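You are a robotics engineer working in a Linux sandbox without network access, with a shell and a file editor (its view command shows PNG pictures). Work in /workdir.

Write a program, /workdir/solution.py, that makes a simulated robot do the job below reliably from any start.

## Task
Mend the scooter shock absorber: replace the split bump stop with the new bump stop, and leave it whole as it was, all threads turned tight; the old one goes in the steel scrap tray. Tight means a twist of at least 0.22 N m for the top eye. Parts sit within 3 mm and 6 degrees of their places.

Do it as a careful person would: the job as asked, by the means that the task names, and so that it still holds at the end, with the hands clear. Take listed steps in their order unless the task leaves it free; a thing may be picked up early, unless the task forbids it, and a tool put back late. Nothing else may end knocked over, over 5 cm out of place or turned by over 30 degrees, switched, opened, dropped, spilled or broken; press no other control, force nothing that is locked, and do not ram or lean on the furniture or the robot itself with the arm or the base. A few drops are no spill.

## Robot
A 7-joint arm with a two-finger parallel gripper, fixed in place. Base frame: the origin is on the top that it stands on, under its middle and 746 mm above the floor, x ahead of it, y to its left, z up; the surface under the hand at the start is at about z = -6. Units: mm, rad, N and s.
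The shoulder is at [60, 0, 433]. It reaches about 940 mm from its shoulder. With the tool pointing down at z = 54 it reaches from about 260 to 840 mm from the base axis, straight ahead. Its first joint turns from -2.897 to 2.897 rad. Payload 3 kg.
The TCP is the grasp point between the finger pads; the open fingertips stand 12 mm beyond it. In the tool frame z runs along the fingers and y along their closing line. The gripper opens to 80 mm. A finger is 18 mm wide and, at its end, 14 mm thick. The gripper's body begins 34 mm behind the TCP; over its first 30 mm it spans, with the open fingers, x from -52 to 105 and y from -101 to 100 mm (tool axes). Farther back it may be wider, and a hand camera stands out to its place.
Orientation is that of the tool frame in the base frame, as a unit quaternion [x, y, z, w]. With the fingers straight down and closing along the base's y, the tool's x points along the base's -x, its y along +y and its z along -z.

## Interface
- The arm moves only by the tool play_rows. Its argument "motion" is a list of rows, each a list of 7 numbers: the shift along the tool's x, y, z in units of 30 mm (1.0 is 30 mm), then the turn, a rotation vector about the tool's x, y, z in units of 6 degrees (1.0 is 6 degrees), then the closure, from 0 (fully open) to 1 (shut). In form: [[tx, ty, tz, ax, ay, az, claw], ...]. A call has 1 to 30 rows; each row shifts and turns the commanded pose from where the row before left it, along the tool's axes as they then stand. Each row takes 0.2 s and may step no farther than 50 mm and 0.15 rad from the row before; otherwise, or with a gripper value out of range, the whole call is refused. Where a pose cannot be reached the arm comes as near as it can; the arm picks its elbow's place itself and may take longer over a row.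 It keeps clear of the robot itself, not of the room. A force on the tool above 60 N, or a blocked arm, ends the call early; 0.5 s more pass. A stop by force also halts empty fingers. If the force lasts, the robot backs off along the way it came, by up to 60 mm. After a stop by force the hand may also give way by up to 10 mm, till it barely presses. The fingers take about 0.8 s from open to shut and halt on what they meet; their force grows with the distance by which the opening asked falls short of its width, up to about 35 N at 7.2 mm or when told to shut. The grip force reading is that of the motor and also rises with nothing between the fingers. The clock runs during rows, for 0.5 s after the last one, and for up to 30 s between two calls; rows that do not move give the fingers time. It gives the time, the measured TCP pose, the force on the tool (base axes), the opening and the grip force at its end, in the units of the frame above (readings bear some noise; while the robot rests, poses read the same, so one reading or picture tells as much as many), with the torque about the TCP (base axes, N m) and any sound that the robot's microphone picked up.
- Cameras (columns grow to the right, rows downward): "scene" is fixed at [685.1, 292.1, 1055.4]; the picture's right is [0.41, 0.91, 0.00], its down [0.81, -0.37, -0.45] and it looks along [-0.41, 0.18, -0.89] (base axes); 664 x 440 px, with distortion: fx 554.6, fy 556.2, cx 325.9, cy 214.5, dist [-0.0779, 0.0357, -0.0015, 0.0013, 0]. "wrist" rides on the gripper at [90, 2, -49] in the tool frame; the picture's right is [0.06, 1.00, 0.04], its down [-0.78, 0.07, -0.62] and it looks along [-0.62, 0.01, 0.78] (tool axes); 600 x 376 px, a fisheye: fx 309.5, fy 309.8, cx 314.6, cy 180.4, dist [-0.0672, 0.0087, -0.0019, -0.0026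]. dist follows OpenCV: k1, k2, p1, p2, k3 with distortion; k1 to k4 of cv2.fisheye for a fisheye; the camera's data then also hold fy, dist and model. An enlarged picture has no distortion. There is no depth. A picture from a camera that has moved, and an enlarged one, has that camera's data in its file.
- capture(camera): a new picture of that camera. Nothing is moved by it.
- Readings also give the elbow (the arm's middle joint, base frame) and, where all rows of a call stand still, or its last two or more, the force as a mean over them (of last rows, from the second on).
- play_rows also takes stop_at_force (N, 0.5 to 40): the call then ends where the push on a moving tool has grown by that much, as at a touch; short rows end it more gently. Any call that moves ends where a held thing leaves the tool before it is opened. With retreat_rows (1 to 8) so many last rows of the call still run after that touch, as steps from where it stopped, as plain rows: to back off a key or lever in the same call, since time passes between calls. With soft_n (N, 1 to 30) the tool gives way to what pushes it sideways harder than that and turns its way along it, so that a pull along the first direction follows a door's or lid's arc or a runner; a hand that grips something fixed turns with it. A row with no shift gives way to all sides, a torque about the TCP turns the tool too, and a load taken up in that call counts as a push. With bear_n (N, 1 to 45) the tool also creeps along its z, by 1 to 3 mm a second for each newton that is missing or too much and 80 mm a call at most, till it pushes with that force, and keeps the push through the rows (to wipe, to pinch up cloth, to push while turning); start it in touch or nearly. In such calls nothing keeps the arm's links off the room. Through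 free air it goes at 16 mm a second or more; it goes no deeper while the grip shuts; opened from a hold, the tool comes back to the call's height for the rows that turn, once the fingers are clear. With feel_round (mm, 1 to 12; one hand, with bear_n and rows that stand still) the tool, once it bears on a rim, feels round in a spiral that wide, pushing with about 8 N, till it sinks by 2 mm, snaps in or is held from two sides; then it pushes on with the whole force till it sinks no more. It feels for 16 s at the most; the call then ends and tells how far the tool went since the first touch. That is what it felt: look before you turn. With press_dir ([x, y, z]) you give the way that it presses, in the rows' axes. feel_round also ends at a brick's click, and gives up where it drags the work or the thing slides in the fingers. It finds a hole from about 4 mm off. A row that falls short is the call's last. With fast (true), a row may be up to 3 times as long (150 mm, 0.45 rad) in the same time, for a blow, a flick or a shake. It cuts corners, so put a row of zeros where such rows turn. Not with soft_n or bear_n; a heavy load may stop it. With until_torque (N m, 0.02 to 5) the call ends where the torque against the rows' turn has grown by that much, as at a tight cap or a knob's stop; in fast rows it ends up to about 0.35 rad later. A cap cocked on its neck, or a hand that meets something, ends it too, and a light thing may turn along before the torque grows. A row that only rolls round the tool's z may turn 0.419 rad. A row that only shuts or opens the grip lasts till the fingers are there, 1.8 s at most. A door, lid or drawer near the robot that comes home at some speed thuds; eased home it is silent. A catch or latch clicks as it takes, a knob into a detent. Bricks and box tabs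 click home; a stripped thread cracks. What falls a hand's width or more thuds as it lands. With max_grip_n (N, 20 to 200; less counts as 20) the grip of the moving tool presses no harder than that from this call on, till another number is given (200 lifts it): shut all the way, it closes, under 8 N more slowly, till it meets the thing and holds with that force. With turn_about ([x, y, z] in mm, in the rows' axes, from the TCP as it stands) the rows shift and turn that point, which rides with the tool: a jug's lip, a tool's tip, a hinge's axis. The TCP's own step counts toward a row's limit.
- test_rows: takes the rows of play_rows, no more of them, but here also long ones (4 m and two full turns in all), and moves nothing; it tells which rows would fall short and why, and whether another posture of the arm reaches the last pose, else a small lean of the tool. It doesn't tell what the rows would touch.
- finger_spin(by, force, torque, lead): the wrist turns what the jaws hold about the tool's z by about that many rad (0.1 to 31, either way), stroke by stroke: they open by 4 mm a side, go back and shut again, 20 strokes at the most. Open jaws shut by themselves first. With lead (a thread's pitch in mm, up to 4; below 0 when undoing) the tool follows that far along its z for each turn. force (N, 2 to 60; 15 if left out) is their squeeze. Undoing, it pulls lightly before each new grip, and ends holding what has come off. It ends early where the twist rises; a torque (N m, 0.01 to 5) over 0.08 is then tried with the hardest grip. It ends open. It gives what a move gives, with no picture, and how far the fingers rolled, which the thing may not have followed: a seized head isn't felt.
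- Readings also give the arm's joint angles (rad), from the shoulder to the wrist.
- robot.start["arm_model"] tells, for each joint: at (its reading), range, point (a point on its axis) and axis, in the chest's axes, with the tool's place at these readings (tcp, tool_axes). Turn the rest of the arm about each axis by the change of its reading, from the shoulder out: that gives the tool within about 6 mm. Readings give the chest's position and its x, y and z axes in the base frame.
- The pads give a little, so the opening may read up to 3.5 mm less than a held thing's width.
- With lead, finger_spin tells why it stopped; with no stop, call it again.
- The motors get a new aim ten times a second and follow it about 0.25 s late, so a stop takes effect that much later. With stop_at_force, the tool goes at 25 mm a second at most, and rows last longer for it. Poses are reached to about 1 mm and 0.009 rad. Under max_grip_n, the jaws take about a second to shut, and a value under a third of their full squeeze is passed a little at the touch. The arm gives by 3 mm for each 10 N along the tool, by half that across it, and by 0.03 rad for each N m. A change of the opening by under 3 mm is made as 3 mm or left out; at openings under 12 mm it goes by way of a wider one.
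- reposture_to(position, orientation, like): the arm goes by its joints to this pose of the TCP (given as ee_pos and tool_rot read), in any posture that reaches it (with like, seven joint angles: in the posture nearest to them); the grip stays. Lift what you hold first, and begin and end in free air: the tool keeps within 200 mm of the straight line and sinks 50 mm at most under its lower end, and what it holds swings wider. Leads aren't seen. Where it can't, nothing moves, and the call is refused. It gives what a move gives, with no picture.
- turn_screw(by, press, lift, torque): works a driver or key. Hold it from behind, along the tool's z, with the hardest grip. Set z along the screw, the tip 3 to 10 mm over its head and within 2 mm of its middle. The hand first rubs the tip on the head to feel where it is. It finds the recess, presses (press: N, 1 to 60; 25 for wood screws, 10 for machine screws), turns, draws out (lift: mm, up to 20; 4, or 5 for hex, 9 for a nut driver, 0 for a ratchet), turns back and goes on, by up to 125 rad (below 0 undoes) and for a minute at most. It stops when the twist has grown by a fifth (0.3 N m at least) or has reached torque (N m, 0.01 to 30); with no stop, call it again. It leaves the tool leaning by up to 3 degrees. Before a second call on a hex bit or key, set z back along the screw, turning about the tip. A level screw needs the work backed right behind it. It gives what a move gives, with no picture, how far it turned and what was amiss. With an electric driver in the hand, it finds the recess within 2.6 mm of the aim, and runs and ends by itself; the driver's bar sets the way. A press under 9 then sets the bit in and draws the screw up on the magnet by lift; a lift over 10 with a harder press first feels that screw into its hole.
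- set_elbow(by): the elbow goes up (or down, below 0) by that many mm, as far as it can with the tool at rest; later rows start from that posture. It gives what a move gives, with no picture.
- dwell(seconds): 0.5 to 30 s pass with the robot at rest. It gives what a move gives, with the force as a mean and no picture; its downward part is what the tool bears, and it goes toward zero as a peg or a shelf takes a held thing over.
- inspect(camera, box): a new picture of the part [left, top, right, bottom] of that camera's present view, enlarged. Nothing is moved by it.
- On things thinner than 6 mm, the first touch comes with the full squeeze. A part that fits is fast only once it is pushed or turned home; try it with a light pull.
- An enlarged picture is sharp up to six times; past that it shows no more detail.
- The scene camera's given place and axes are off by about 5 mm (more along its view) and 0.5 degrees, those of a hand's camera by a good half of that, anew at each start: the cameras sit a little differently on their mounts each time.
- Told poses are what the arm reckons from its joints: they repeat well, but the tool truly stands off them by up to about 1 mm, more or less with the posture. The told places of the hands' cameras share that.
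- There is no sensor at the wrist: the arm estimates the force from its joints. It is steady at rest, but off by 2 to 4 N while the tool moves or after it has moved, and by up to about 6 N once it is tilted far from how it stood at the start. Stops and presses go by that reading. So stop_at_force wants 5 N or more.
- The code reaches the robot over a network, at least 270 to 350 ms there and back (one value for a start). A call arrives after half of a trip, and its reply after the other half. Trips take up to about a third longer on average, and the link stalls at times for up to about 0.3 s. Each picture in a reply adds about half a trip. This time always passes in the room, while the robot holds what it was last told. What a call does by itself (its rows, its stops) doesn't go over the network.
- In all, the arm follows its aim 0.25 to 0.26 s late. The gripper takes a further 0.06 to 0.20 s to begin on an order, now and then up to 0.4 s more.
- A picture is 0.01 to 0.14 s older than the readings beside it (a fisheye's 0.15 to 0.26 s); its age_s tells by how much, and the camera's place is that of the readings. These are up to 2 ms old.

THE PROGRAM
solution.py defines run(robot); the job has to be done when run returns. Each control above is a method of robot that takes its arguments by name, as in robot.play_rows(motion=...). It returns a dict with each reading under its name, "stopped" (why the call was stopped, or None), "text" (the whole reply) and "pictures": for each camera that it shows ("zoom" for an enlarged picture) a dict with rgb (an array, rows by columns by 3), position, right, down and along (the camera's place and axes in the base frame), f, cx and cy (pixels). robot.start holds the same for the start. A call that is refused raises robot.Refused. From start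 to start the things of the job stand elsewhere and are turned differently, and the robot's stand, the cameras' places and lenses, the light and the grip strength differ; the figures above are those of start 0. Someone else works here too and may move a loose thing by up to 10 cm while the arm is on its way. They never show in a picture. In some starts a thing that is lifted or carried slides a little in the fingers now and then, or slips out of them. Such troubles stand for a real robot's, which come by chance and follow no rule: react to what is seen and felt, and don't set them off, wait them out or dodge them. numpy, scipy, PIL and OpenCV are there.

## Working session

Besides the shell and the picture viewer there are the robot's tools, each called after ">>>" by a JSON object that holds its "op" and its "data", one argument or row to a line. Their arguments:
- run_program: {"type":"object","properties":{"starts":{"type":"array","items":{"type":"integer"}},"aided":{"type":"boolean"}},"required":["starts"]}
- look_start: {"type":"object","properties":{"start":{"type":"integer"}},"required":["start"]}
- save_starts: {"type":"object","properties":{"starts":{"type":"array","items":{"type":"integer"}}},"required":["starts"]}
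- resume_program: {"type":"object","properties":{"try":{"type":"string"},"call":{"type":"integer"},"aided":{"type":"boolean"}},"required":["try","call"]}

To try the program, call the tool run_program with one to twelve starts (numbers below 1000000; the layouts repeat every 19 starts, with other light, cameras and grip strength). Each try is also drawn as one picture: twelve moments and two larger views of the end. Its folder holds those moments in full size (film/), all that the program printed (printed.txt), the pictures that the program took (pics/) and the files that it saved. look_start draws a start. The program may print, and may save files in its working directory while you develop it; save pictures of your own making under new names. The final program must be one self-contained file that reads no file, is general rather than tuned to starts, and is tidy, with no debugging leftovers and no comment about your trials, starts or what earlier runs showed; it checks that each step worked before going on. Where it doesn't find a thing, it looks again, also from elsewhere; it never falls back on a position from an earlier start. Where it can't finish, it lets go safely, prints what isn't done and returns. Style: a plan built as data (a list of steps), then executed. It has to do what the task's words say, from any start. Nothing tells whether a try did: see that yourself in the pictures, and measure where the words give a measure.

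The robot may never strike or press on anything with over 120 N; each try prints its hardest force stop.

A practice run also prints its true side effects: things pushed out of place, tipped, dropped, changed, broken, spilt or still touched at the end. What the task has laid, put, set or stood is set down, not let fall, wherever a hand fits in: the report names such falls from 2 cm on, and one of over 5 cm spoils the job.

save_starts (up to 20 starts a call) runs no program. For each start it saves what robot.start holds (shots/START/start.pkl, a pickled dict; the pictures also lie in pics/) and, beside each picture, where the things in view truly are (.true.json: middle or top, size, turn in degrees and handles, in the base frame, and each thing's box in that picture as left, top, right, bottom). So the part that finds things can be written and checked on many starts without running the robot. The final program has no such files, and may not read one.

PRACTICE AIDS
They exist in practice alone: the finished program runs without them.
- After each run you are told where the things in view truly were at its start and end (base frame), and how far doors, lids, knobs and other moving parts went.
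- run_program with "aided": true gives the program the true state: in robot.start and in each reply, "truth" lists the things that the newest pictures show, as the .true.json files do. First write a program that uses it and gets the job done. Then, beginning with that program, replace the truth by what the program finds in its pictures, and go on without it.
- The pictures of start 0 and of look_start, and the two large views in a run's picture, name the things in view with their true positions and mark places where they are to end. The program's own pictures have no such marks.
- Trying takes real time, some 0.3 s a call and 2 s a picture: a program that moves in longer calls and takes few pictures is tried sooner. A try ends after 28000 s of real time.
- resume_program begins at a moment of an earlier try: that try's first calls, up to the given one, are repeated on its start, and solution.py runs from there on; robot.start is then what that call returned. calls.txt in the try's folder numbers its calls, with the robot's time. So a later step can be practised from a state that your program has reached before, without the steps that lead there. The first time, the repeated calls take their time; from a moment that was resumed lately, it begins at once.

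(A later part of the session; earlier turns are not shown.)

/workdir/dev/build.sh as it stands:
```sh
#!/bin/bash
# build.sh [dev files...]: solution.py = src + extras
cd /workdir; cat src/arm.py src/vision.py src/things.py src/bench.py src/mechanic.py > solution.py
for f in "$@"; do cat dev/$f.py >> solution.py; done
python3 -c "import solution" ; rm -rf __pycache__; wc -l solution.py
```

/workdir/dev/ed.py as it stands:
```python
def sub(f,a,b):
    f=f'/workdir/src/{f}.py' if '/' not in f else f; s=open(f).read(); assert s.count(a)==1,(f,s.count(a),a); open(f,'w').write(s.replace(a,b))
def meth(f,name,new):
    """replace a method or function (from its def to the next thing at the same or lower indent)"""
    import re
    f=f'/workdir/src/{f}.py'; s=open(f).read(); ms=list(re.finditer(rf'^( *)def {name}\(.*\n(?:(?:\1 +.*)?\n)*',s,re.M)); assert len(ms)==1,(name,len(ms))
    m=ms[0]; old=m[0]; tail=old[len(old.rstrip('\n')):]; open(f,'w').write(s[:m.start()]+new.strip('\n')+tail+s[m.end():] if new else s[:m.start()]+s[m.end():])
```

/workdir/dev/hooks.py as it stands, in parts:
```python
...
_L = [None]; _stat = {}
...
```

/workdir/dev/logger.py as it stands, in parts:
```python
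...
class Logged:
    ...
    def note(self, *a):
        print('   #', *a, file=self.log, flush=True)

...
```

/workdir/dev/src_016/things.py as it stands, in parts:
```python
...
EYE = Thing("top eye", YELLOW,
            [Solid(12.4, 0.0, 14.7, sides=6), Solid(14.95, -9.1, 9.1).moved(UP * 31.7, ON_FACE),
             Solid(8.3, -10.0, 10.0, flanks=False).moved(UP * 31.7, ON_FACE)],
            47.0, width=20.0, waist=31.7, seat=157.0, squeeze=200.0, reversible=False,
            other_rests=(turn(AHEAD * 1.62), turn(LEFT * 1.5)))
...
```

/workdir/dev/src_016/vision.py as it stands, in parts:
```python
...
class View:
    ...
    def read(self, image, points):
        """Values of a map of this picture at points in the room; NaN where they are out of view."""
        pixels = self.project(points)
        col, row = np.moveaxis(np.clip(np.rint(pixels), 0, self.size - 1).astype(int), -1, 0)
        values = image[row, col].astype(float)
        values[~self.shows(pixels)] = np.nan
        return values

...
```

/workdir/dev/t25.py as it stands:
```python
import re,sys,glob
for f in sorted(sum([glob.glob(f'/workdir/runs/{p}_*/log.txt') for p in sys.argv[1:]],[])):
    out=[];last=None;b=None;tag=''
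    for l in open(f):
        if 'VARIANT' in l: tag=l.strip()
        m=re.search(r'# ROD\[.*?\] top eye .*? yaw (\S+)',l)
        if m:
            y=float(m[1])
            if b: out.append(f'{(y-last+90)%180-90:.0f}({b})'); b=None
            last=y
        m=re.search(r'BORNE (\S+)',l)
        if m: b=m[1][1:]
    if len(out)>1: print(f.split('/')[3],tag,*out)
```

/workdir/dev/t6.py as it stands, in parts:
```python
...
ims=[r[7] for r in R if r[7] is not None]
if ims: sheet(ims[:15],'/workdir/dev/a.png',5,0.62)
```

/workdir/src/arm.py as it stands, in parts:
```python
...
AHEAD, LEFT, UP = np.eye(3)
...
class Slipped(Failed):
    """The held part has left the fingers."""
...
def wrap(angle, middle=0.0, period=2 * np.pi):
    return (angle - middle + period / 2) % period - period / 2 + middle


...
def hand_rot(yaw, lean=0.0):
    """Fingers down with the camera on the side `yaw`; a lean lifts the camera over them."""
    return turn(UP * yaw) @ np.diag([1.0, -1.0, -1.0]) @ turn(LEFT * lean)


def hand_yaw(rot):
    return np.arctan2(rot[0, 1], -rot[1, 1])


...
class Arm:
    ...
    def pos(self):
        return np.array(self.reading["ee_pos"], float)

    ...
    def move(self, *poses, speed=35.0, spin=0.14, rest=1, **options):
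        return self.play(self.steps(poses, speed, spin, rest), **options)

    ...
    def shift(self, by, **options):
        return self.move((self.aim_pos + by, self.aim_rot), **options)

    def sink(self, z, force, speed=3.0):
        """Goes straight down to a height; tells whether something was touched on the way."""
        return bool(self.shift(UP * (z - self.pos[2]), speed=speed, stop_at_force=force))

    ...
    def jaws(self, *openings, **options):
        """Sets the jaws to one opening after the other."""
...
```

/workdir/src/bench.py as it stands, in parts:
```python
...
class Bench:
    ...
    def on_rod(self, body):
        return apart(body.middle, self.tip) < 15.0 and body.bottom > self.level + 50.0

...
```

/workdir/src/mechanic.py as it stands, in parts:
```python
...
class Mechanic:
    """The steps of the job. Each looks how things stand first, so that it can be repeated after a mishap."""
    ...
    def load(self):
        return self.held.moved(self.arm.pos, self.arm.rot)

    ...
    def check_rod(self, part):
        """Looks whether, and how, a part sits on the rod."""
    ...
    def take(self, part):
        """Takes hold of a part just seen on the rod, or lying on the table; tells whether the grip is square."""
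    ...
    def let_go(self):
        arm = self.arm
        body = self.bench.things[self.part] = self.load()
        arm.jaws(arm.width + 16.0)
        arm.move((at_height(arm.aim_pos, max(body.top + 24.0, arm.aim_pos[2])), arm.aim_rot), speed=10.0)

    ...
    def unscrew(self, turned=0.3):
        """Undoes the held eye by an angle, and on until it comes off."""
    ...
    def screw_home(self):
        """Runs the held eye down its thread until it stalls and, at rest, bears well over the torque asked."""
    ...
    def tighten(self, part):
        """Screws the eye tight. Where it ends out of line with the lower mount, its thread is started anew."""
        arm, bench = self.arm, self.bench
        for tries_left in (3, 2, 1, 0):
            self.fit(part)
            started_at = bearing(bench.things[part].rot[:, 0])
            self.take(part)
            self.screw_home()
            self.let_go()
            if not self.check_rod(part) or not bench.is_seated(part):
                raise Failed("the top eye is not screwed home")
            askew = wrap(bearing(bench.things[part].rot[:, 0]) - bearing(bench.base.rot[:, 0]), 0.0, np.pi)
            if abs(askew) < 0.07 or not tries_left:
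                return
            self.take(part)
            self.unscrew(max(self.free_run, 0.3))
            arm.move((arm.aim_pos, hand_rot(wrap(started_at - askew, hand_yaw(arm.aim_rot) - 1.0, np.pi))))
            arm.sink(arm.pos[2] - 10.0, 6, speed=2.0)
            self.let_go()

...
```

```bash
cd /workdir && python3 dev/t25.py 017 | sort -k4,4; grep -c STEPFAIL runs/017*/log.txt | grep -v ":0"; n=$(grep -n "above\|60 N\|force on the tool" runs/017_start31/log.txt | head -1 | cut -d: -f1); sed -n "$((n-10)),$((n+8))p" runs/017_start31/log.txt | cut -c1-260
```

```text
017_start11 # VARIANT 0 -47(.58) -30(.57) -34(.74) -35(.66) -33(.55)
017_start18 # VARIANT 0 14(.58) 22(.74) 33(.61) 33(.55) 33(.6)
017_start22 # VARIANT 0 -26(.63) -8(.56) -9(.69) -13(.67) -13(.69)
017_start33 # VARIANT 0 7(.55) 22(.51) 23(.68) 24(.6) 17(.58)
017_start6 # VARIANT 0 41(.62) 58(.53) 60(.62) 61(.52) 62(.55)
017_start25 # VARIANT 1 48(.52) 62(.6) 65(.53) 60(.63) 67(.53)
017_start30 # VARIANT 1 -48(.56) -27(.51) -28(.54) -29(.57) -30(.66)
017_start31 # VARIANT 1 -84(.69) -84(.58) 87(.53) -88(.59) 88(.56)
017_start0 # VARIANT 2 -56(.57) -64(.74) -60(.56) -58(.6) -64(.7)
017_start13 # VARIANT 2 -77(.51) -69(.53) -70(.53) -70(.57) -70(.51)
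017_start23 # VARIANT 2 50(.56) 47(.51) 52(.52) 55(.62) 52(.54)
017_start36 # VARIANT 2 -80(.54) 89(.57) -88(.62) -84(.57) -82(.58)
155 [8] t=286 p=[298.6,351.8,182.8] y=11.1 tl=0.2 F=[2.3,-0.6,0.7] Tz=-0.04 w=43.7 g=0 
156 [2] t=287 p=[299.1,351.6,182.7] y=10.6 tl=0.2 F=[3.7,0.7,0.1] Tz=-0.03 w=20.0 g=0 
157 [1] max_grip_n=200.0 t=288 p=[299.0,352.0,182.8] y=10.6 tl=0.1 F=[2.4,2.1,1.2] Tz=-0.03 w=18.9 g=59 
158 [30] until_torque=0.53 t=295 p=[299.0,352.0,182.5] y=-75.2 tl=0.0 F=[3.6,0.3,1.7] Tz=-0.09 w=18.9 g=59 
159 [30] until_torque=0.59 t=302 p=[299.0,352.0,182.2] y=-160.8 tl=0.0 F=[0.1,-0.7,1.0] Tz=-0.05 w=18.9 g=59 
160 [4] until_torque=0.55 t=304 p=[299.0,352.0,182.2] y=-169.7 tl=0.0 F=[1.0,-0.8,1.3] Tz=-0.17 w=18.9 g=59 
161 [1] t=305 p=[298.8,352.1,182.2] y=-169.7 tl=0.0 F=[1.0,-0.7,1.3] Tz=-0.17 w=43.7 g=0 
162 [8] t=308 p=[298.9,351.1,182.0] y=10.8 tl=0.1 F=[2.7,-1.7,1.2] Tz=-0.01 w=43.7 g=0 
163 [2] t=309 p=[298.7,351.5,182.0] y=10.3 tl=0.1 F=[1.5,1.5,0.0] Tz=0.04 w=20.0 g=1 
164 [1] max_grip_n=200.0 t=311 p=[298.7,351.7,181.8] y=10.3 tl=0.0 F=[1.1,0.8,0.6] Tz=0.04 w=18.9 g=58 
165 [30] until_torque=0.46 t=318 p=[299.1,351.8,182.4] y=-73.3 tl=0.1 F=[3.2,1.6,1.5] Tz=0.05 w=18.9 g=59 stopped in row 30: the force on the tool passed its limit at 110 N (the readings are from after the stop); the commanded pose is now the measured one
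166 [1] t=319 p=[299.0,351.8,182.5] y=-73.3 tl=0.2 F=[6.3,2.5,-0.7] Tz=0.31 w=18.9 g=59 
167 [1] t=320 p=[299.0,351.8,182.5] y=-73.6 tl=0.2 F=[4.3,-0.9,1.0] Tz=0.45 w=18.9 g=59 
168 [1] t=321 p=[299.0,351.8,182.5] y=-74.4 tl=0.3 F=[5.1,0.0,0.5] Tz=0.69 w=18.9 g=59 
   # BORNE 0.69 yaw -74.4
   # > let_go
169 [1] t=322 p=[299.0,351.9,182.5] y=-75.5 tl=0.2 F=[2.9,-0.5,1.1] Tz=0.01 w=34.8 g=0 
170 [5] t=324 p=[299.2,351.6,221.1] y=-75.5 tl=0.2 F=[1.6,0.0,0.1] Tz=-0.09 w=34.8 g=0 
171 [15] t=328 p=[298.9,352.0,230.3] y=-123.8 tl=0.3 F=[2.2,-0.5,-0.2] Tz=0.0 w=34.8 g=0 
```

```bash
cd /workdir && cat > dev/t28.py <<'EOF'
import re,sys,glob
for f in sorted(sum([glob.glob(f'/workdir/runs/{p}_*/log.txt') for p in sys.argv[1:]],[])):
    L=open(f).read().split('\n'); last=None; b=None; print(f.split('/')[3],[l for l in L if 'VARIANT' in l][0][-1])
    for i,l in enumerate(L):
        m=re.search(r'# ROD\[(.*?)\] top eye .*? yaw (\S+)',l)
        if m:
            y=float(m[2])
            if b: print(f'  {(y-last+90)%180-90:4.0f}',h,s); b=None
            last=y; h=m[1].split(',')[2]
        if '> screw_home' in l:
            s=''
            for k in L[i-1:i]+L[i+1:i+4]:
                m=re.search(r'p=\[.*?,.*?,(.*?)\] y=(\S+).*F=\[.*?,.*?,(.*?)\].*w=(\d+)',k); s+=f' | {m[1]} {float(m[2]):.0f} F{m[3]}'+' OPEN'*(int(m[4])>30)
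        if 'BORNE' in l: b=1
EOF
python3 dev/t28.py 017; grep -h "passed its limit" runs/01*/log.txt | sed 's/(the readings.*//; s/stopped in row/@/; s/the force on the tool passed its limit//' | cut -c1-170
```

```text
017_start0 2
   -56 6.2  | 195.1 -159 F0.3 | 195.1 -159 F3.0 | 194.1 -159 F-0.4 OPEN | 193.8 22 F-0.6 OPEN
   -64 5.9  | 194.7 167 F0.4 | 194.7 167 F0.3 | 193.8 167 F0.7 OPEN | 194.4 -12 F1.1 OPEN
   -60 5.8  | 194.8 -44 F-0.3 | 194.8 -44 F2.8 | 194.8 -112 F2.1 | 194.7 -129 F2.8
   -58 6.2  | 194.9 -80 F1.2 | 194.9 -80 F4.7 | 194.6 -149 F4.1 | 194.6 -157 F3.5
   -64 5.2  | 195.0 -115 F-0.1 | 195.0 -115 F3.7 | 194.9 -158 F3.2 | 193.6 -158 F-0.1 OPEN
017_start11 0
   -47 5.8  | 177.0 -166 F-0.7 | 177.0 -166 F1.8 | 177.0 -167 F1.2 | 175.7 -167 F0.1 OPEN
   -30 5.6  | 176.9 159 F0.2 | 176.9 159 F3.0 | 175.3 159 F-0.3 OPEN | 175.5 -20 F-1.8 OPEN
   -34 5.6  | 176.4 -55 F0.7 | 176.4 -55 F3.6 | 176.2 -123 F3.4 | 176.1 -141 F4.3
   -35 5.8  | 177.6 -89 F0.2 | 177.6 -89 F3.1 | 177.4 -158 F1.6 | 177.4 -166 F2.7
   -33 5.6  | 176.8 -124 F0.5 | 176.8 -124 F2.6 | 176.6 -166 F3.0 | 175.7 -166 F1.9 OPEN
017_start13 2
   -77 4.0  | 176.3 -169 F0.8 | 176.3 -169 F3.4 | 175.2 -169 F1.5 OPEN | 175.3 12 F-1.4 OPEN
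   -69 4.1  | 176.1 161 F0.8 | 176.1 161 F3.3 | 174.9 161 F-0.2 OPEN | 174.8 -19 F0.5 OPEN
   -70 4.1  | 175.5 -53 F0.9 | 175.5 -53 F3.0 | 175.3 -121 F3.0 | 175.2 -139 F3.4
   -70 4.4  | 176.7 -87 F1.3 | 176.6 -87 F3.9 | 176.2 -155 F3.6 | 176.2 -164 F4.8
   -70 4.2  | 176.6 -122 F2.4 | 176.6 -122 F5.3 | 176.5 -164 F4.6 | 175.3 -164 F2.2 OPEN
017_start18 0
    14 5.1  | 199.9 -163 F0.6 | 199.8 -163 F3.2 | 198.8 -163 F1.1 OPEN | 198.9 17 F0.3 OPEN
    22 5.0  | 200.2 163 F1.0 | 200.1 163 F4.4 | 200.1 163 F0.7 OPEN | 199.2 -16 F1.7 OPEN
    33 4.8  | 200.6 -51 F0.6 | 200.6 -51 F3.7 | 200.4 -119 F4.5 | 200.4 -137 F4.9
    33 5.0  | 200.5 -85 F2.9 | 200.5 -85 F5.6 | 200.3 -153 F4.4 | 200.3 -162 F4.2
    33 5.3  | 200.5 -119 F1.6 | 200.5 -119 F4.5 | 200.5 -162 F4.7 | 199.3 -162 F2.2 OPEN
017_start22 0
   -26 5.1  | 186.8 -151 F1.2 | 186.7 -151 F4.7 | 185.8 -151 F1.0 OPEN | 185.7 29 F-0.5 OPEN
    -8 5.3  | 186.9 176 F0.8 | 186.9 176 F3.6 | 186.0 176 F0.9 OPEN | 185.4 -4 F0.9 OPEN
    -9 5.2  | 186.8 -39 F0.4 | 186.8 -39 F3.7 | 186.6 -107 F3.0 | 186.5 -124 F3.3
   -13 5.1  | 185.8 -73 F0.6 | 185.8 -73 F3.9 | 185.5 -142 F4.4 | 185.5 -150 F2.8
   -13 5.2  | 186.4 -108 F0.3 | 186.4 -108 F3.4 | 186.3 -150 F4.1 | 185.3 -150 F0.5 OPEN
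017_start23 2
    50 4.9  | 190.1 -174 F1.8 | 190.1 -174 F4.7 | 190.0 -174 F1.7 OPEN | 188.7 5 F2.1 OPEN
    47 5.0  | 189.8 152 F2.5 | 189.7 152 F20.8 | 189.5 152 F0.9 OPEN | 188.6 -28 F1.0 OPEN
    52 5.0  | 189.8 -62 F2.3 | 189.8 -62 F4.8 | 189.2 -130 F8.8 | 189.2 -148 F2.2
    55 5.1  | 190.9 -97 F1.8 | 190.9 -97 F5.4 | 190.7 -165 F4.9 | 190.6 -173 F6.8
    52 4.3  | 189.0 -131 F2.5 | 189.0 -131 F1.0 | 188.7 -173 F2.2 | 188.6 -173 F0.6 OPEN
017_start25 1
    48 5.4  | 191.0 -159 F0.5 | 191.0 -159 F3.0 | 189.6 -159 F0.4 OPEN | 189.8 21 F0.7 OPEN
    62 5.3  | 191.2 167 F1.4 | 191.2 167 F3.4 | 189.8 167 F0.4 OPEN | 190.1 -13 F-1.0 OPEN
    65 5.4  | 191.7 -46 F0.8 | 191.7 -46 F3.7 | 191.2 -158 F3.8 | 190.0 -158 F0.9 OPEN
    60 5.7  | 191.9 -81 F-0.7 | 191.9 -81 F1.7 | 191.8 -158 F2.3 | 191.7 -158 F0.4 OPEN
    67 5.5  | 191.0 -117 F0.5 | 191.0 -117 F3.2 | 190.9 -158 F3.9 | 190.7 -159 F0.6 OPEN
017_start30 1
   -48 5.6  | 177.4 -165 F0.8 | 177.3 -165 F3.7 | 177.3 -167 F4.0 | 176.4 -167 F1.9 OPEN
   -27 5.9  | 177.6 159 F0.4 | 177.6 159 F3.1 | 176.6 159 F0.1 OPEN | 176.6 -20 F-0.4 OPEN
   -28 5.8  | 177.4 -55 F0.2 | 177.4 -55 F3.0 | 177.1 -167 F0.8 | 177.1 -167 F-1.4 OPEN
   -29 5.9  | 177.5 -89 F-0.1 | 177.5 -89 F2.8 | 177.3 -167 F2.3 | 176.0 -167 F0.2 OPEN
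   -30 5.6  | 176.9 -124 F0.1 | 176.9 -124 F2.7 | 176.8 -167 F1.6 | 175.9 -167 F-1.2 OPEN
017_start31 1
   -84 5.9  | 189.4 -169 F2.0 | 189.4 -169 F4.9 | 188.2 -169 F3.0 OPEN | 188.4 11 F-1.5 OPEN
   -84 5.8  | 189.7 158 F1.3 | 189.7 158 F4.9 | 189.7 158 F1.2 OPEN | 188.4 -22 F1.4 OPEN
    87 5.9  | 189.0 -57 F0.6 | 189.0 -57 F3.4 | 188.5 -169 F6.8 | 188.4 -170 F1.2 OPEN
   -88 5.8  | 188.2 -91 F3.3 | 188.2 -91 F6.2 | 187.9 -168 F4.5 | 187.1 -168 F2.2 OPEN
    88 5.7  | 188.8 -126 F-0.1 | 188.7 -126 F3.4 | 188.6 -168 F4.0 | 188.5 -168 F0.7 OPEN
017_start33 0
     7 5.8  | 199.7 -154 F-0.3 | 199.7 -154 F2.1 | 199.7 -155 F2.2 | 198.4 -155 F-0.1 OPEN
    22 6.5  | 200.6 171 F0.6 | 200.6 171 F3.0 | 199.5 171 F0.6 OPEN | 199.5 -8 F-0.9 OPEN
    23 6.1  | 199.7 -43 F-0.8 | 199.7 -43 F2.0 | 199.5 -112 F3.4 | 199.5 -129 F3.7
    24 6.3  | 199.4 -77 F0.9 | 199.4 -77 F4.2 | 199.4 -145 F3.2 | 199.3 -154 F2.2
    17 6.0  | 199.1 -112 F0.2 | 199.0 -112 F2.7 | 198.9 -154 F3.0 | 198.1 -154 F0.4 OPEN
017_start36 2
   -80 5.2  | 199.1 -178 F0.5 | 199.1 -178 F3.5 | 198.0 -178 F0.6 OPEN | 198.0 3 F0.5 OPEN
    89 5.3  | 200.0 149 F0.6 | 200.0 149 F3.5 | 198.7 149 F-0.5 OPEN | 198.7 -31 F-0.4 OPEN
   -88 5.1  | 199.4 -66 F0.5 | 199.4 -66 F3.7 | 199.2 -134 F4.1 | 199.1 -152 F3.4
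   -84 5.1  | 199.6 -100 F2.1 | 199.6 -100 F2.5 | 199.4 -168 F1.7 | 199.3 -177 F4.3
   -82 5.0  | 199.2 -135 F0.6 | 199.2 -135 F3.8 | 199.0 -177 F3.3 | 197.9 -177 F-0.9 OPEN
017_start6 0
    41 5.6  | 191.1 -159 F-0.2 | 191.1 -159 F2.2 | 190.3 -159 F-1.1 OPEN | 190.4 21 F0.1 OPEN
    58 5.8  | 190.9 166 F1.4 | 190.9 166 F4.0 | 190.0 166 F1.9 OPEN | 190.1 -13 F-1.1 OPEN
    60 5.6  | 191.1 -46 F0.6 | 191.1 -46 F3.4 | 190.9 -114 F1.9 | 190.8 -132 F4.6
    61 5.7  | 191.2 -80 F2.3 | 191.2 -80 F4.9 | 191.0 -149 F3.6 | 190.9 -158 F5.4
    62 5.2  | 191.5 -115 F0.5 | 191.5 -115 F3.2 | 191.4 -158 F5.6 | 190.4 -158 F1.9 OPEN
317 [1] t=996 p=[217.5,371.5,185.6] y=7.3 tl=0.1 F=[-4.1,-1.9,4.5] Tz=0.48 w=20.7 g=35 @ 1:  at 60 N 
237 [29] until_torque=0.5 t=481 p=[262.4,457.6,196.9] y=-117.5 tl=2.2 F=[-1.9,13.0,1.7] Tz=-0.23 w=0.0 g=42 @ 16:  at 63 N 
254 [29] until_torque=0.5 t=511 p=[259.3,410.5,173.3] y=-104.9 tl=2.1 F=[0.1,7.2,-1.3] Tz=-0.14 w=0.0 g=34 @ 10:  at 61 N 
486 [1] max_grip_n=200.0 t=880 p=[175.0,408.2,187.1] y=29.7 tl=0.3 F=[0.6,-0.9,0.1] Tz=-0.13 w=20.2 g=52 @ 1:  at 80 N 
245 [1] t=463 p=[277.7,507.1,132.7] y=-113.6 tl=0.4 F=[-3.8,0.3,2.5] Tz=-0.05 w=40.1 g=0 @ 1:  at 60 N 
130 [8] t=224 p=[349.5,314.3,199.6] y=-97.9 tl=1.2 F=[1.1,1.7,0.7] Tz=-0.28 w=0.0 g=49 @ 5:  at 77 N 
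339 [3] bear_n=8 feel_round=3 press_dir=[-0.003841828918787655,0.0032415997969413093,0.9999873661108514] t=594 p=[359.3,334.9,141.5] y=-132.5 tl=2.2 F=[0.9,1.4,0.5] Tz=0.
300 [3] bear_n=8 feel_round=3 press_dir=[0.009612820776062011,0.0010287684854683042,0.9999532665640554] t=570 p=[282.9,280.8,132.5] y=-128.8 tl=0.7 F=[0.0,0.1,1.2] Tz=0.0
108 [11] stop_at_force=5 t=202 p=[246.6,449.4,28.1] y=-105.0 tl=0.1 F=[0.0,1.4,0.7] Tz=-0.07 w=20.1 g=49 @ 9:  at 62 N 
165 [30] until_torque=0.46 t=318 p=[299.1,351.8,182.4] y=-73.3 tl=0.1 F=[3.2,1.6,1.5] Tz=0.05 w=18.9 g=59 @ 30:  at 110 N 
```

```bash
cd /workdir && for f in runs/01[467]*/log.txt; do grep -m1 "max_grip_n=200" $f | grep -o " g=[0-9]*"; done | sort | uniq -c | tr '\n' ' '; python3 - <<'EOF'
import sys; sys.path.insert(0,'/workdir/dev')
from ed import *
sub('things','squeeze=200.0','squeeze=40.0')
EOF
cat > dev/catch.py <<'EOF'


# ---- dev: repeatability of the thread's catch
def _catch(m):
    arm, B = m.arm, m.bench
    v = int(abs(sum(m.robot.start['ee_pos'])) * 10) % 2
    _L[0].note('VARIANT', v)
    for k, up in enumerate((0.0, 3.5, 9.0, 3.5) if v else (3.5, 0.0, 3.5, 9.0)):
        m.check_rod(EYE); m.take(EYE); m.unscrew(max(m.free_run, 0.3))
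        arm.move((arm.aim_pos + UP * up, hand_rot(hand_yaw(arm.aim_rot) - 1.5 * (k == 3))))
        arm.sink(arm.pos[2] - 10.0 - up, 6, speed=1.0)
        m.let_go(); m.check_rod(EYE); m.take(EYE)
        m.screw_home(); m.let_go()
    m.check_rod(EYE); m.loosened = False
PLAN = PLAN[:1] + [('catch', _catch)] + PLAN[1:]
EOF
cat > dev/cock.py <<'EOF'


# ---- dev: let go of parts over the rod
_C = dict(rng=None, left=4)
def _dice(m, p):
    if _C['rng'] is None: _C['rng'] = np.random.default_rng(int(abs(sum(m.robot.start['ee_pos'])) * 10) + 1)
    if _C['left'] and _C['rng'].random() < p:
        _C['left'] -= 1; return True
def _release(m, what):
    _L[0].note('DROP', what, m.part.name, 'bottom over tip', round(m.load().bottom - m.bench.tip[2]))
    m.arm.jaws(m.arm.width + 14); raise Slipped('(dev cock)')
_lift = Mechanic.lift
def _c_lift(m):
    body = m.load()
    if m.bench.on_rod(body) and _dice(m, 0.3):
        m.bench.things.pop(m.part, None)
        m.arm.shift(UP * _C['rng'].uniform(20, m.bench.tip[2] - body.bottom + 20), speed=5.0)
        _release(m, 'lifting')
    _lift(m)
Mechanic.lift = _c_lift
_fih = Mechanic.find_in_hand
def _c_fih(m):
    if m.bench.on_rod(m.load()) and _dice(m, 0.3): _release(m, 'fitting')
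    _fih(m)
Mechanic.find_in_hand = _c_fih
EOF
dev/build.sh logger hooks catch cock
```

```text
      1  g=31       2  g=32       2  g=34       2  g=35       2  g=36       1  g=37       2  g=38       2  g=39       2  g=46       1  g=48       2  g=49       3  g=50       2  g=52       2  g=59       2  g=60       3  g=61       5  g=65 1530 solution.py
```

>>> {"op": "run_program", "data": {
  "starts": [22,30,33,25,18,31,21,24,28,35],
  "aided": true
}}

```text
start 22: the program ran to its end; ended at 2114 s after 1055 calls; force stops 0; side effects: none; picture: runs/018_start22/film.png
truly, at the start (base frame, mm): spring seat middle [175.0, 408.0, 56.0], turned 48.0 degrees; new bump stop middle [317.0, 335.0, -1.0], turned 29.0 degrees; dust sleeve middle [175.0, 408.0, 96.0], turned 48.0 degrees; coil spring middle [175.0, 408.0, 100.0], turned 48.0 degrees; top plate middle [175.0, 408.0, 144.0], turned 48.0 degrees; top eye middle [175.0, 408.0, 173.0], turned 48.0 degrees; scrap top [358.0, 527.0, -6.0], turned -50.0 degrees; steel scrap tray middle [358.0, 527.0, 2.0], turned -50.0 degrees
truly, at the end (base frame, mm): spring seat middle [175.0, 408.0, 56.0], turned 48.0 degrees; dust sleeve middle [175.0, 408.0, 96.0], turned -4.0 degrees; coil spring middle [175.0, 408.0, 100.0], turned 106.0 degrees; top plate middle [176.0, 408.0, 144.0], turned 74.0 degrees; top eye middle [175.0, 408.0, 173.0], turned -134.0 degrees; split bump stop middle [361.0, 533.0, 3.0], turned 22.0 degrees; scrap top [358.0, 527.0, -6.0], turned -50.0 degrees; leaflet middle [-2.0, 637.0, 125.0], turned 53.0 degrees; steel scrap tray middle [358.0, 527.0, 2.0], turned -50.0 degrees
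take off the coil spring: (dev cock)
fit the top plate: (dev cock)
The shock absorber is mended.

start 30: the program ran to its end; ended at 2785 s after 1366 calls; force stops 0; side effects: none; picture: runs/018_start30/film.png
truly, at the start (base frame, mm): spring seat middle [308.0, 398.0, 54.0], turned 42.0 degrees; new bump stop middle [455.0, 569.0, 1.0], turned -102.0 degrees; coil spring middle [308.0, 398.0, 95.0], turned 42.0 degrees; top plate middle [308.0, 398.0, 136.0], turned 42.0 degrees; top eye middle [308.0, 398.0, 163.0], turned 42.0 degrees; scrap top [522.0, 509.0, -4.0], turned -45.0 degrees
truly, at the end (base frame, mm): spring seat middle [308.0, 398.0, 54.0], turned 42.0 degrees; coil spring middle [308.0, 398.0, 95.0], turned 39.0 degrees; top plate middle [309.0, 399.0, 136.0], turned 15.0 degrees; top eye middle [308.0, 398.0, 163.0], turned -134.0 degrees; split bump stop middle [524.0, 516.0, 5.0], turned 59.0 degrees; scrap top [522.0, 509.0, -4.0], turned -45.0 degrees; leaflet middle [178.0, 672.0, 128.0], turned 52.0 degrees; steel scrap tray middle [522.0, 509.0, 5.0], turned -45.0 degrees
unscrew the top eye: (dev cock)
unscrew the top eye: (dev cock)
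unscrew the top eye: (dev cock)
take off the top plate: (dev cock)
fit the top plate: the part slipped out of the fingers
The shock absorber is mended.

start 33: the program ran to its end; ended at 2488 s after 1311 calls; force stops 0; side effects: none; picture: runs/018_start33/film.png
truly, at the start (base frame, mm): spring seat middle [240.0, 497.0, 61.0], turned 49.0 degrees; new bump stop middle [482.0, 552.0, 1.0], turned -89.0 degrees; dust sleeve middle [240.0, 497.0, 103.0], turned 49.0 degrees; coil spring middle [240.0, 497.0, 107.0], turned 49.0 degrees; top plate middle [240.0, 497.0, 154.0], turned 49.0 degrees; top eye middle [240.0, 497.0, 185.0], turned 49.0 degrees; scrap top [366.0, 648.0, -5.0], turned -180.0 degrees; fork oil bottle cap middle [-368.0, 355.0, 154.0], turned 8.0 degrees; fork oil bottle middle [-368.0, 355.0, 76.0], turned 8.0 degrees
truly, at the end (base frame, mm): spring seat middle [240.0, 498.0, 61.0], turned 48.0 degrees; coil spring middle [241.0, 495.0, 107.0], turned 85.0 degrees; top plate middle [240.0, 498.0, 154.0], turned 72.0 degrees; top eye middle [240.0, 497.0, 185.0], turned -119.0 degrees; split bump stop middle [371.0, 655.0, 5.0], turned 30.0 degrees; scrap top [367.0, 649.0, -5.0], turned -180.0 degrees; leaflet middle [130.0, 704.0, 123.0], turned 47.0 degrees; steel scrap tray middle [367.0, 649.0, 3.0], turned -180.0 degrees
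fit the stop ring: (dev cock)
fit the dust sleeve: (dev cock)
fit the top plate: (dev cock)
The shock absorber is mended.

start 25: the program ran to its end; ended at 2048 s after 1076 calls; force stops 0; side effects: none; picture: runs/018_start25/film.png
truly, at the start (base frame, mm): spring seat middle [277.0, 506.0, 60.0], turned 41.0 degrees; new bump stop middle [293.0, 442.0, 3.0], turned -140.0 degrees; dust sleeve middle [277.0, 506.0, 99.0], turned 41.0 degrees; coil spring middle [277.0, 506.0, 103.0], turned 41.0 degrees; top plate middle [277.0, 506.0, 148.0], turned 41.0 degrees; top eye middle [277.0, 506.0, 177.0], turned 41.0 degrees; scrap top [418.0, 668.0, -2.0], turned -105.0 degrees
truly, at the end (base frame, mm): spring seat middle [277.0, 506.0, 60.0], turned 41.0 degrees; dust sleeve middle [277.0, 505.0, 99.0], turned 47.0 degrees; coil spring middle [277.0, 505.0, 103.0], turned 67.0 degrees; top plate middle [277.0, 506.0, 148.0], turned 62.0 degrees; top eye middle [277.0, 506.0, 177.0], turned 40.0 degrees; split bump stop middle [428.0, 676.0, 7.0], turned 38.0 degrees; scrap top [418.0, 669.0, -2.0], turned -105.0 degrees; steel scrap tray middle [418.0, 669.0, 6.0], turned -105.0 degrees; leaflet middle [83.0, 755.0, 120.0], turned 52.0 degrees
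fit the dust sleeve: (dev cock)
fit the top plate: (dev cock)
The shock absorber is mended.

start 18: the program ran to its end; ended at 2429 s after 1239 calls; force stops 0; side effects: sh sleeve was dropped, not set down; picture: runs/018_start18/film.png
truly, at the start (base frame, mm): spring seat middle [292.0, 449.0, 65.0], turned 41.0 degrees; new bump stop middle [521.0, 495.0, 6.0], turned -148.0 degrees; dust sleeve middle [292.0, 449.0, 106.0], turned 41.0 degrees; coil spring middle [292.0, 449.0, 110.0], turned 41.0 degrees; top plate middle [292.0, 449.0, 157.0], turned 41.0 degrees; top eye middle [292.0, 449.0, 187.0], turned 41.0 degrees; scrap top [391.0, 613.0, 0.0], turned -64.0 degrees
truly, at the end (base frame, mm): spring seat middle [293.0, 449.0, 65.0], turned 41.0 degrees; dust sleeve middle [292.0, 449.0, 106.0], turned 10.0 degrees; coil spring middle [293.0, 449.0, 110.0], turned 65.0 degrees; top plate middle [292.0, 448.0, 156.0], turned 76.0 degrees; top eye middle [292.0, 449.0, 187.0], turned 48.0 degrees; split bump stop middle [395.0, 622.0, 10.0], turned -13.0 degrees; scrap top [391.0, 614.0, 0.0], turned -64.0 degrees; leaflet middle [95.0, 648.0, 123.0], turned 34.0 degrees; steel scrap tray middle [391.0, 614.0, 8.0], turned -64.0 degrees
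put the split bump stop in the scrap tray: (dev cock)
fit the new bump stop: (dev cock)
fit the dust sleeve: (dev cock)
The shock absorber is mended.

start 31: the program ran to its end; ended at 2256 s after 1123 calls; force stops 0; side effects: none; picture: runs/018_start31/film.png
truly, at the start (base frame, mm): spring seat middle [299.0, 352.0, 54.0], turned 41.0 degrees; new bump stop middle [434.0, 483.0, 1.0], turned -74.0 degrees; dust sleeve middle [299.0, 352.0, 92.0], turned 41.0 degrees; coil spring middle [299.0, 352.0, 95.0], turned 41.0 degrees; top plate middle [299.0, 352.0, 137.0], turned 41.0 degrees; top eye middle [299.0, 352.0, 165.0], turned 41.0 degrees; scrap top [473.0, 409.0, -4.0], turned 41.0 degrees; steel scrap tray middle [473.0, 409.0, 4.0], turned 41.0 degrees
truly, at the end (base frame, mm): spring seat middle [299.0, 352.0, 54.0], turned 41.0 degrees; dust sleeve middle [299.0, 352.0, 92.0], turned 21.0 degrees; coil spring middle [299.0, 352.0, 95.0], turned 90.0 degrees; top plate middle [299.0, 352.0, 137.0], turned 93.0 degrees; top eye middle [299.0, 352.0, 165.0], turned 45.0 degrees; split bump stop middle [476.0, 415.0, 4.0], turned 44.0 degrees; scrap top [473.0, 409.0, -4.0], turned 41.0 degrees; steel scrap tray middle [473.0, 409.0, 4.0], turned 41.0 degrees; leaflet middle [46.0, 467.0, 115.0], turned 51.0 degrees
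unscrew the top eye: the part slipped out of the fingers
take off the top plate: (dev cock)
fit the dust sleeve: (dev cock)
screw the top eye on tight: (dev cock)
The shock absorber is mended.

start 21: the program ran to its end; ended at 2888 s after 1439 calls; force stops 0; side effects: none; picture: runs/018_start21/film.png
truly, at the start (base frame, mm): spring seat middle [175.0, 371.0, 56.0], turned 41.0 degrees; new bump stop middle [276.0, 514.0, 1.0], turned 111.0 degrees; coil spring middle [175.0, 371.0, 97.0], turned 41.0 degrees; top plate middle [175.0, 371.0, 140.0], turned 41.0 degrees; top eye middle [175.0, 371.0, 169.0], turned -79.0 degrees; scrap top [319.0, 384.0, -3.0], turned 63.0 degrees; leaflet middle [28.0, 490.0, 122.0], turned 42.0 degrees
truly, at the end (base frame, mm): spring seat middle [175.0, 371.0, 56.0], turned 41.0 degrees; coil spring middle [174.0, 371.0, 97.0], turned -21.0 degrees; top plate middle [176.0, 371.0, 140.0], turned 15.0 degrees; top eye middle [175.0, 371.0, 168.0], turned -139.0 degrees; split bump stop middle [323.0, 393.0, 5.0], turned 33.0 degrees; scrap top [319.0, 384.0, -3.0], turned 63.0 degrees; leaflet middle [28.0, 490.0, 122.0], turned 42.0 degrees; steel scrap tray middle [319.0, 384.0, 5.0], turned 63.0 degrees
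take off the coil spring: (dev cock)
screw the top eye on tight: (dev cock)
The shock absorber is mended.

start 24: the program ran to its end; ended at 2289 s after 1134 calls; force stops 0; side effects: none; picture: runs/018_start24/film.png
truly, at the start (base frame, mm): spring seat middle [303.0, 276.0, 55.0], turned 39.0 degrees; new bump stop middle [433.0, 443.0, -1.0], turned -39.0 degrees; dust sleeve middle [303.0, 276.0, 93.0], turned 39.0 degrees; coil spring middle [303.0, 276.0, 97.0], turned 39.0 degrees; top plate middle [303.0, 276.0, 140.0], turned 39.0 degrees; top eye middle [303.0, 276.0, 169.0], turned 39.0 degrees; scrap top [532.0, 337.0, -6.0], turned 9.0 degrees
truly, at the end (base frame, mm): spring seat middle [302.0, 276.0, 55.0], turned 40.0 degrees; coil spring middle [303.0, 275.0, 97.0], turned -67.0 degrees; top plate middle [303.0, 276.0, 140.0], turned 111.0 degrees; top eye middle [303.0, 276.0, 169.0], turned 37.0 degrees; split bump stop middle [536.0, 340.0, 3.0], turned 21.0 degrees; scrap top [532.0, 337.0, -6.0], turned 9.0 degrees; leaflet middle [57.0, 408.0, 131.0], turned 38.0 degrees; steel scrap tray middle [532.0, 337.0, 2.0], turned 9.0 degrees
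unscrew the top eye: (dev cock)
take off the coil spring: (dev cock)
take off the coil spring: (dev cock)
take off the coil spring: (dev cock)
The shock absorber is mended.

start 28: the program ran to its end; ended at 2666 s after 1327 calls; force stops 0; side effects: none; picture: runs/018_start28/film.png
truly, at the start (base frame, mm): spring seat middle [105.0, 429.0, 61.0], turned 50.0 degrees; new bump stop middle [100.0, 572.0, 4.0], turned -43.0 degrees; dust sleeve middle [105.0, 429.0, 100.0], turned 50.0 degrees; coil spring middle [105.0, 429.0, 104.0], turned 50.0 degrees; top plate middle [105.0, 429.0, 148.0], turned 50.0 degrees; top eye middle [105.0, 429.0, 177.0], turned 50.0 degrees; scrap top [328.0, 579.0, -1.0], turned -154.0 degrees; leaflet middle [-61.0, 594.0, 139.0], turned 49.0 degrees
truly, at the end (base frame, mm): spring seat middle [105.0, 429.0, 61.0], turned 50.0 degrees; coil spring middle [105.0, 429.0, 104.0], turned 137.0 degrees; top plate middle [105.0, 429.0, 148.0], turned 74.0 degrees; top eye middle [105.0, 429.0, 177.0], turned 51.0 degrees; split bump stop middle [329.0, 585.0, 8.0], turned 44.0 degrees; scrap top [328.0, 579.0, -1.0], turned -155.0 degrees; leaflet middle [-63.0, 596.0, 139.0], turned 50.0 degrees; steel scrap tray middle [328.0, 579.0, 7.0], turned -155.0 degrees
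unscrew the top eye: (dev cock)
take off the top plate: (dev cock)
take off the dust sleeve: (dev cock)
put the split bump stop in the scrap tray: (dev cock)
The shock absorber is mended.

start 35: the program ran to its end; ended at 2778 s after 1340 calls; force stops 0; side effects: none; picture: runs/018_start35/film.png
truly, at the start (base frame, mm): spring seat middle [394.0, 87.0, 62.0], turned -2.0 degrees; new bump stop middle [454.0, 8.0, 4.0], turned -28.0 degrees; coil spring middle [394.0, 87.0, 106.0], turned -2.0 degrees; top plate middle [394.0, 87.0, 151.0], turned -2.0 degrees; top eye middle [394.0, 87.0, 183.0], turned 25.0 degrees; scrap top [545.0, -40.0, -2.0], turned -133.0 degrees
truly, at the end (base frame, mm): spring seat middle [394.0, 87.0, 62.0], turned -2.0 degrees; coil spring middle [394.0, 85.0, 106.0], turned -9.0 degrees; top plate middle [394.0, 87.0, 151.0], turned 0.0 degrees; top eye middle [394.0, 87.0, 181.0], turned -1.0 degrees; split bump stop middle [557.0, -32.0, 7.0], turned -44.0 degrees; scrap top [545.0, -40.0, -2.0], turned -133.0 degrees; steel scrap tray middle [545.0, -40.0, 6.0], turned -133.0 degrees; leaflet middle [325.0, 386.0, 135.0], turned -6.0 degrees
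put the split bump stop in the scrap tray: (dev cock)
The shock absorber is mended.
```

```bash
cd /workdir && python3 dev/t25.py 018 | sort -k4,4; python3 - <<'EOF'
import sys; sys.path.insert(0,'/workdir/dev')
import glob,pickle,re
last=None
for f in sorted(glob.glob('/workdir/runs/018_start28/c*.pkl'),key=lambda f:int(re.findall(r'\d+',f)[-1])):
    r=pickle.load(open(f,'rb')); t=[t for t in r['truth'] if t['name']=='leaflet']
    if t:
        k=(t[0]['centre'],t[0]['yaw'])
        if k!=last: print(prev if last else '',f[-9:],k)
        last=k; prev=f[-9:]
EOF
```

```text
018_start18 # VARIANT 0 30(.54) 11(.66) 31(.52) 30(.63) 35(.58) 28(.6) 23(.51) 29(.55)
018_start22 # VARIANT 0 -12(.6) -26(.66) -10(.51) -5(.51) -9(.55) -14(.51)
018_start24 # VARIANT 0 40(.51) 23(.74) 40(.51) 43(.53) 42(.59) 28(.63) 26(.51)
018_start25 # VARIANT 0 66(.56) 66(.54) 66(.59) 62(.51) 62(.62) 60(.69)
018_start31 # VARIANT 0 86(.57) 74(.61) -83(.62) -90(.65) -88(.54) -88(.55)
018_start33 # VARIANT 0 19(.55) 22(.56) 22(.54) 24(.61) 21(.61) 3(.55) 9(.59) 21(.54)
018_start35 # VARIANT 0 31(.53) 15(.57) 33(.54) 29(.53) 53(.58) 27(.57) 29(.6)
018_start21 # VARIANT 1 -70(.54) -69(.55) -66(.57) -65(.56) -73(.52) -68(.55) -74(.61) -74(.67)
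018_start28 # VARIANT 1 -69(.64) -65(.62) -64(.54) -66(.57) -70(.63) -65(.54) -65(.54)
018_start30 # VARIANT 1 -25(.53) -30(.68) -26(.65) -25(.59) -30(.51) -26(.6) -24(.56)
 /c002.pkl ([-61.0, 594.0, 139.0], 49.0)
/c572.pkl /c653.pkl ([-62.0, 596.0, 139.0], 49.0)
/c803.pkl /c816.pkl ([-63.0, 596.0, 139.0], 50.0)
```

```bash
cd /workdir && awk '$1==803,$1==817' runs/018_start28/log.txt | grep -v " pic \|every row" | cut -c1-150; echo; awk '$1==572,$1==653' runs/018_start28/log.txt | grep  "CHOSE\|STEP\|> \|DROP" | cut -c1-150; grep "SURVEY" runs/018_start28/log.txt
```

```text
   # TABLE new bump stop err [-1.3,-0.1,-0.0] yaw 0.9 tilt 0.0 (0.96, 0.9) true [102,570,4] yaw -39 tilt 0
   # CHOSE [100.7,569.9,16.9] twist -1.31 lean 0.5 open 44 room -1 
805 [6] t=1613 p=[99.4,569.2,36.9] y=-169.2 tl=28.5 F=[-0.2,-0.8,0.3] Tz=-0.01 w=43.9 g=0 
806 [3] stop_at_force=10 t=1615 p=[100.4,569.5,30.8] y=-169.2 tl=28.5 F=[-2.1,0.5,0.1] Tz=0.22 w=43.9 g=0 
807 [2] stop_at_force=10 t=1616 p=[100.3,569.7,25.7] y=-169.2 tl=28.4 F=[-2.5,0.5,1.6] Tz=0.23 w=43.9 g=0 
808 [2] stop_at_force=10 t=1617 p=[100.8,570.0,20.4] y=-168.8 tl=28.9 F=[-1.0,-0.6,0.8] Tz=0.05 w=43.9 g=0 
809 [2] stop_at_force=10 t=1618 p=[101.0,570.0,17.2] y=-168.7 tl=28.9 F=[-1.6,0.6,-0.3] Tz=0.19 w=43.9 g=0 
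810 [1] max_grip_n=20.0 t=1621 p=[101.0,569.9,17.2] y=-168.7 tl=28.9 F=[-1.7,0.5,-0.2] Tz=0.18 w=21.1 g=16 
   # > lift
811 [4] stop_at_force=25 t=1622 p=[101.1,570.5,32.3] y=-168.7 tl=28.9 F=[-0.1,-1.7,-0.6] Tz=-0.25 w=21.1 g=17 
   # > put_on_rod
812 [30] t=1629 p=[103.1,428.2,218.5] y=-96.2 tl=0.1 F=[-2.4,0.5,0.4] Tz=-0.11 w=21.1 g=17 
813 [4] t=1631 p=[103.0,428.2,217.6] y=-96.2 tl=0.3 F=[1.0,1.0,-0.7] Tz=-0.06 w=21.1 g=17 
   # CHOSE [104.3,429.1,131.8] twist -0.52 lean 0.5 open 37 room 75 
815 [18] t=1636 p=[103.4,428.3,213.3] y=-125.6 tl=28.7 F=[-1.3,-0.2,-0.2] Tz=0.1 w=21.1 g=17 
   # HAND[-1.2,0.3,0.5]0.1 new bump stop err [-0.6,-0.0,-1.9] yaw 43.9 tilt 0.3 (0.87, 0.82) true [104,429,201] yaw 4 tilt 0
817 [6] t=1638 p=[103.0,428.0,212.0] y=-125.6 tl=28.7 F=[-2.1,-0.8,0.2] Tz=0.08 w=21.1 g=17 

   # > take top eye
   # CHOSE [104.4,429.2,184.9] twist -0.28 lean 0.0 open 45 room 125 
   # > unscrew
   # DROP lifting top eye bottom over tip 17
   # STEPFAIL unscrew the top eye (dev cock)
   # > recover
   # STEP unscrew the top eye call 651 free_run 28.095156283687636
   # SURVEY tip [104.3,428.9,169.0] level -4.0 scale 1.0013 yaw 49.8 tilt [0.0013,0.0003] mount [-2.24,-0.193,-3.449,0.002,-0.002,-0.0]
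   # SURVEY err xy [-0.7,-0.1] level 1.0 plate -0.6 yaw 50.0 leaflet [-27.0,180.0,-5.0] 1.0
```

View /workdir/runs/018_start28/film.png

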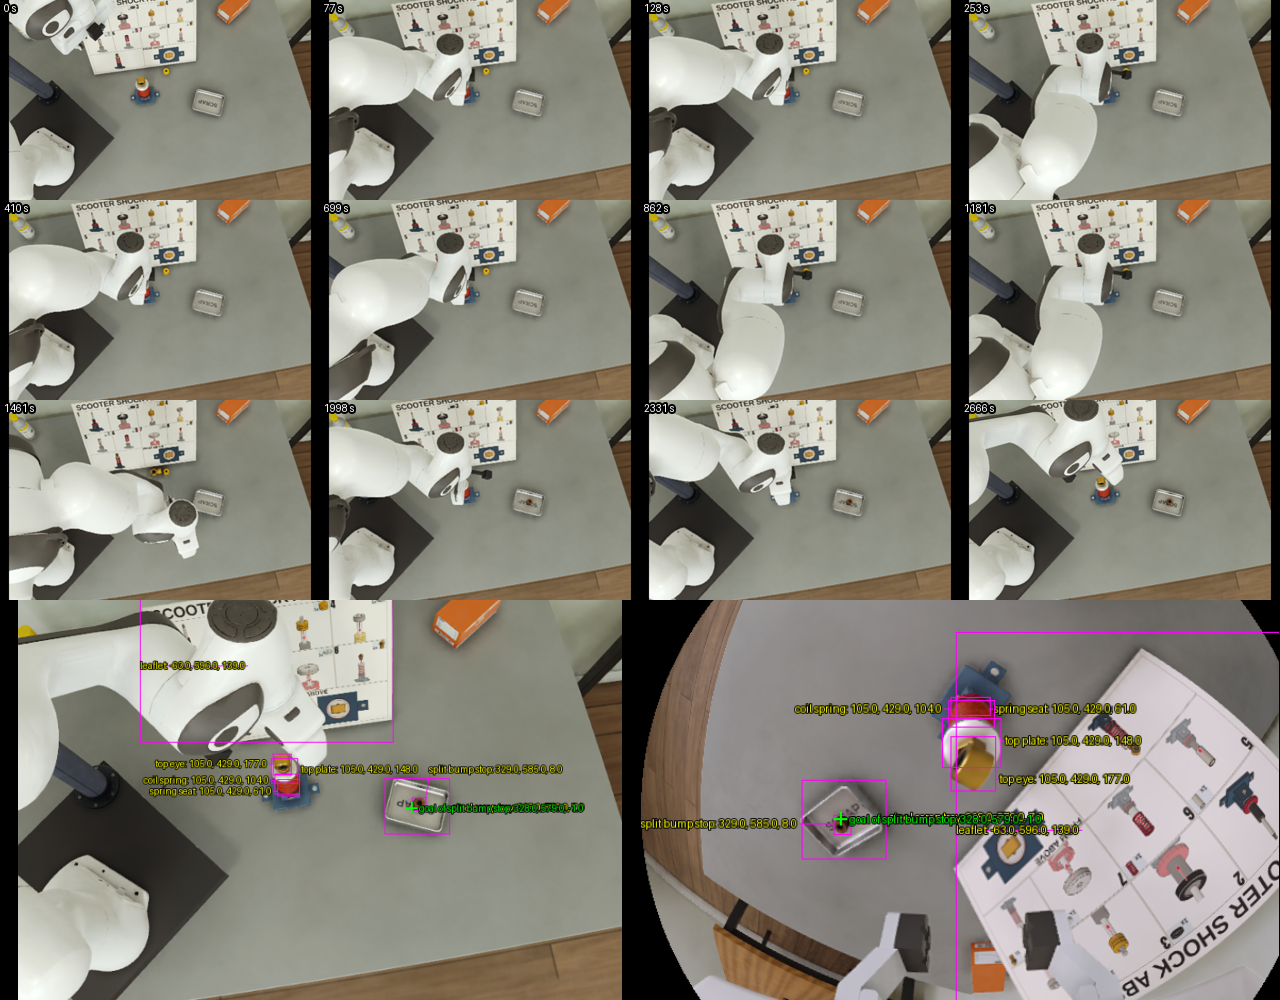

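```bash
cd /workdir && python3 - <<'EOF'
import sys; sys.path.insert(0,'/workdir/dev')
from ed import *
sub('mechanic','''            arm.move((arm.aim_pos, hand_rot(wrap(started_at - askew, hand_yaw(arm.aim_rot) - 1.0, np.pi))))
            arm.sink(arm.pos[2] - 10.0, 6, speed=2.0)
''','''            arm.move((arm.aim_pos + UP * 4.0, hand_rot(wrap(started_at - askew, hand_yaw(arm.aim_rot) - 1.0, np.pi))))
            arm.sink(arm.pos[2] - 14.0, 6, speed=1.0)
''')
EOF
dev/build.sh logger hooks
```

```text
1490 solution.py
```

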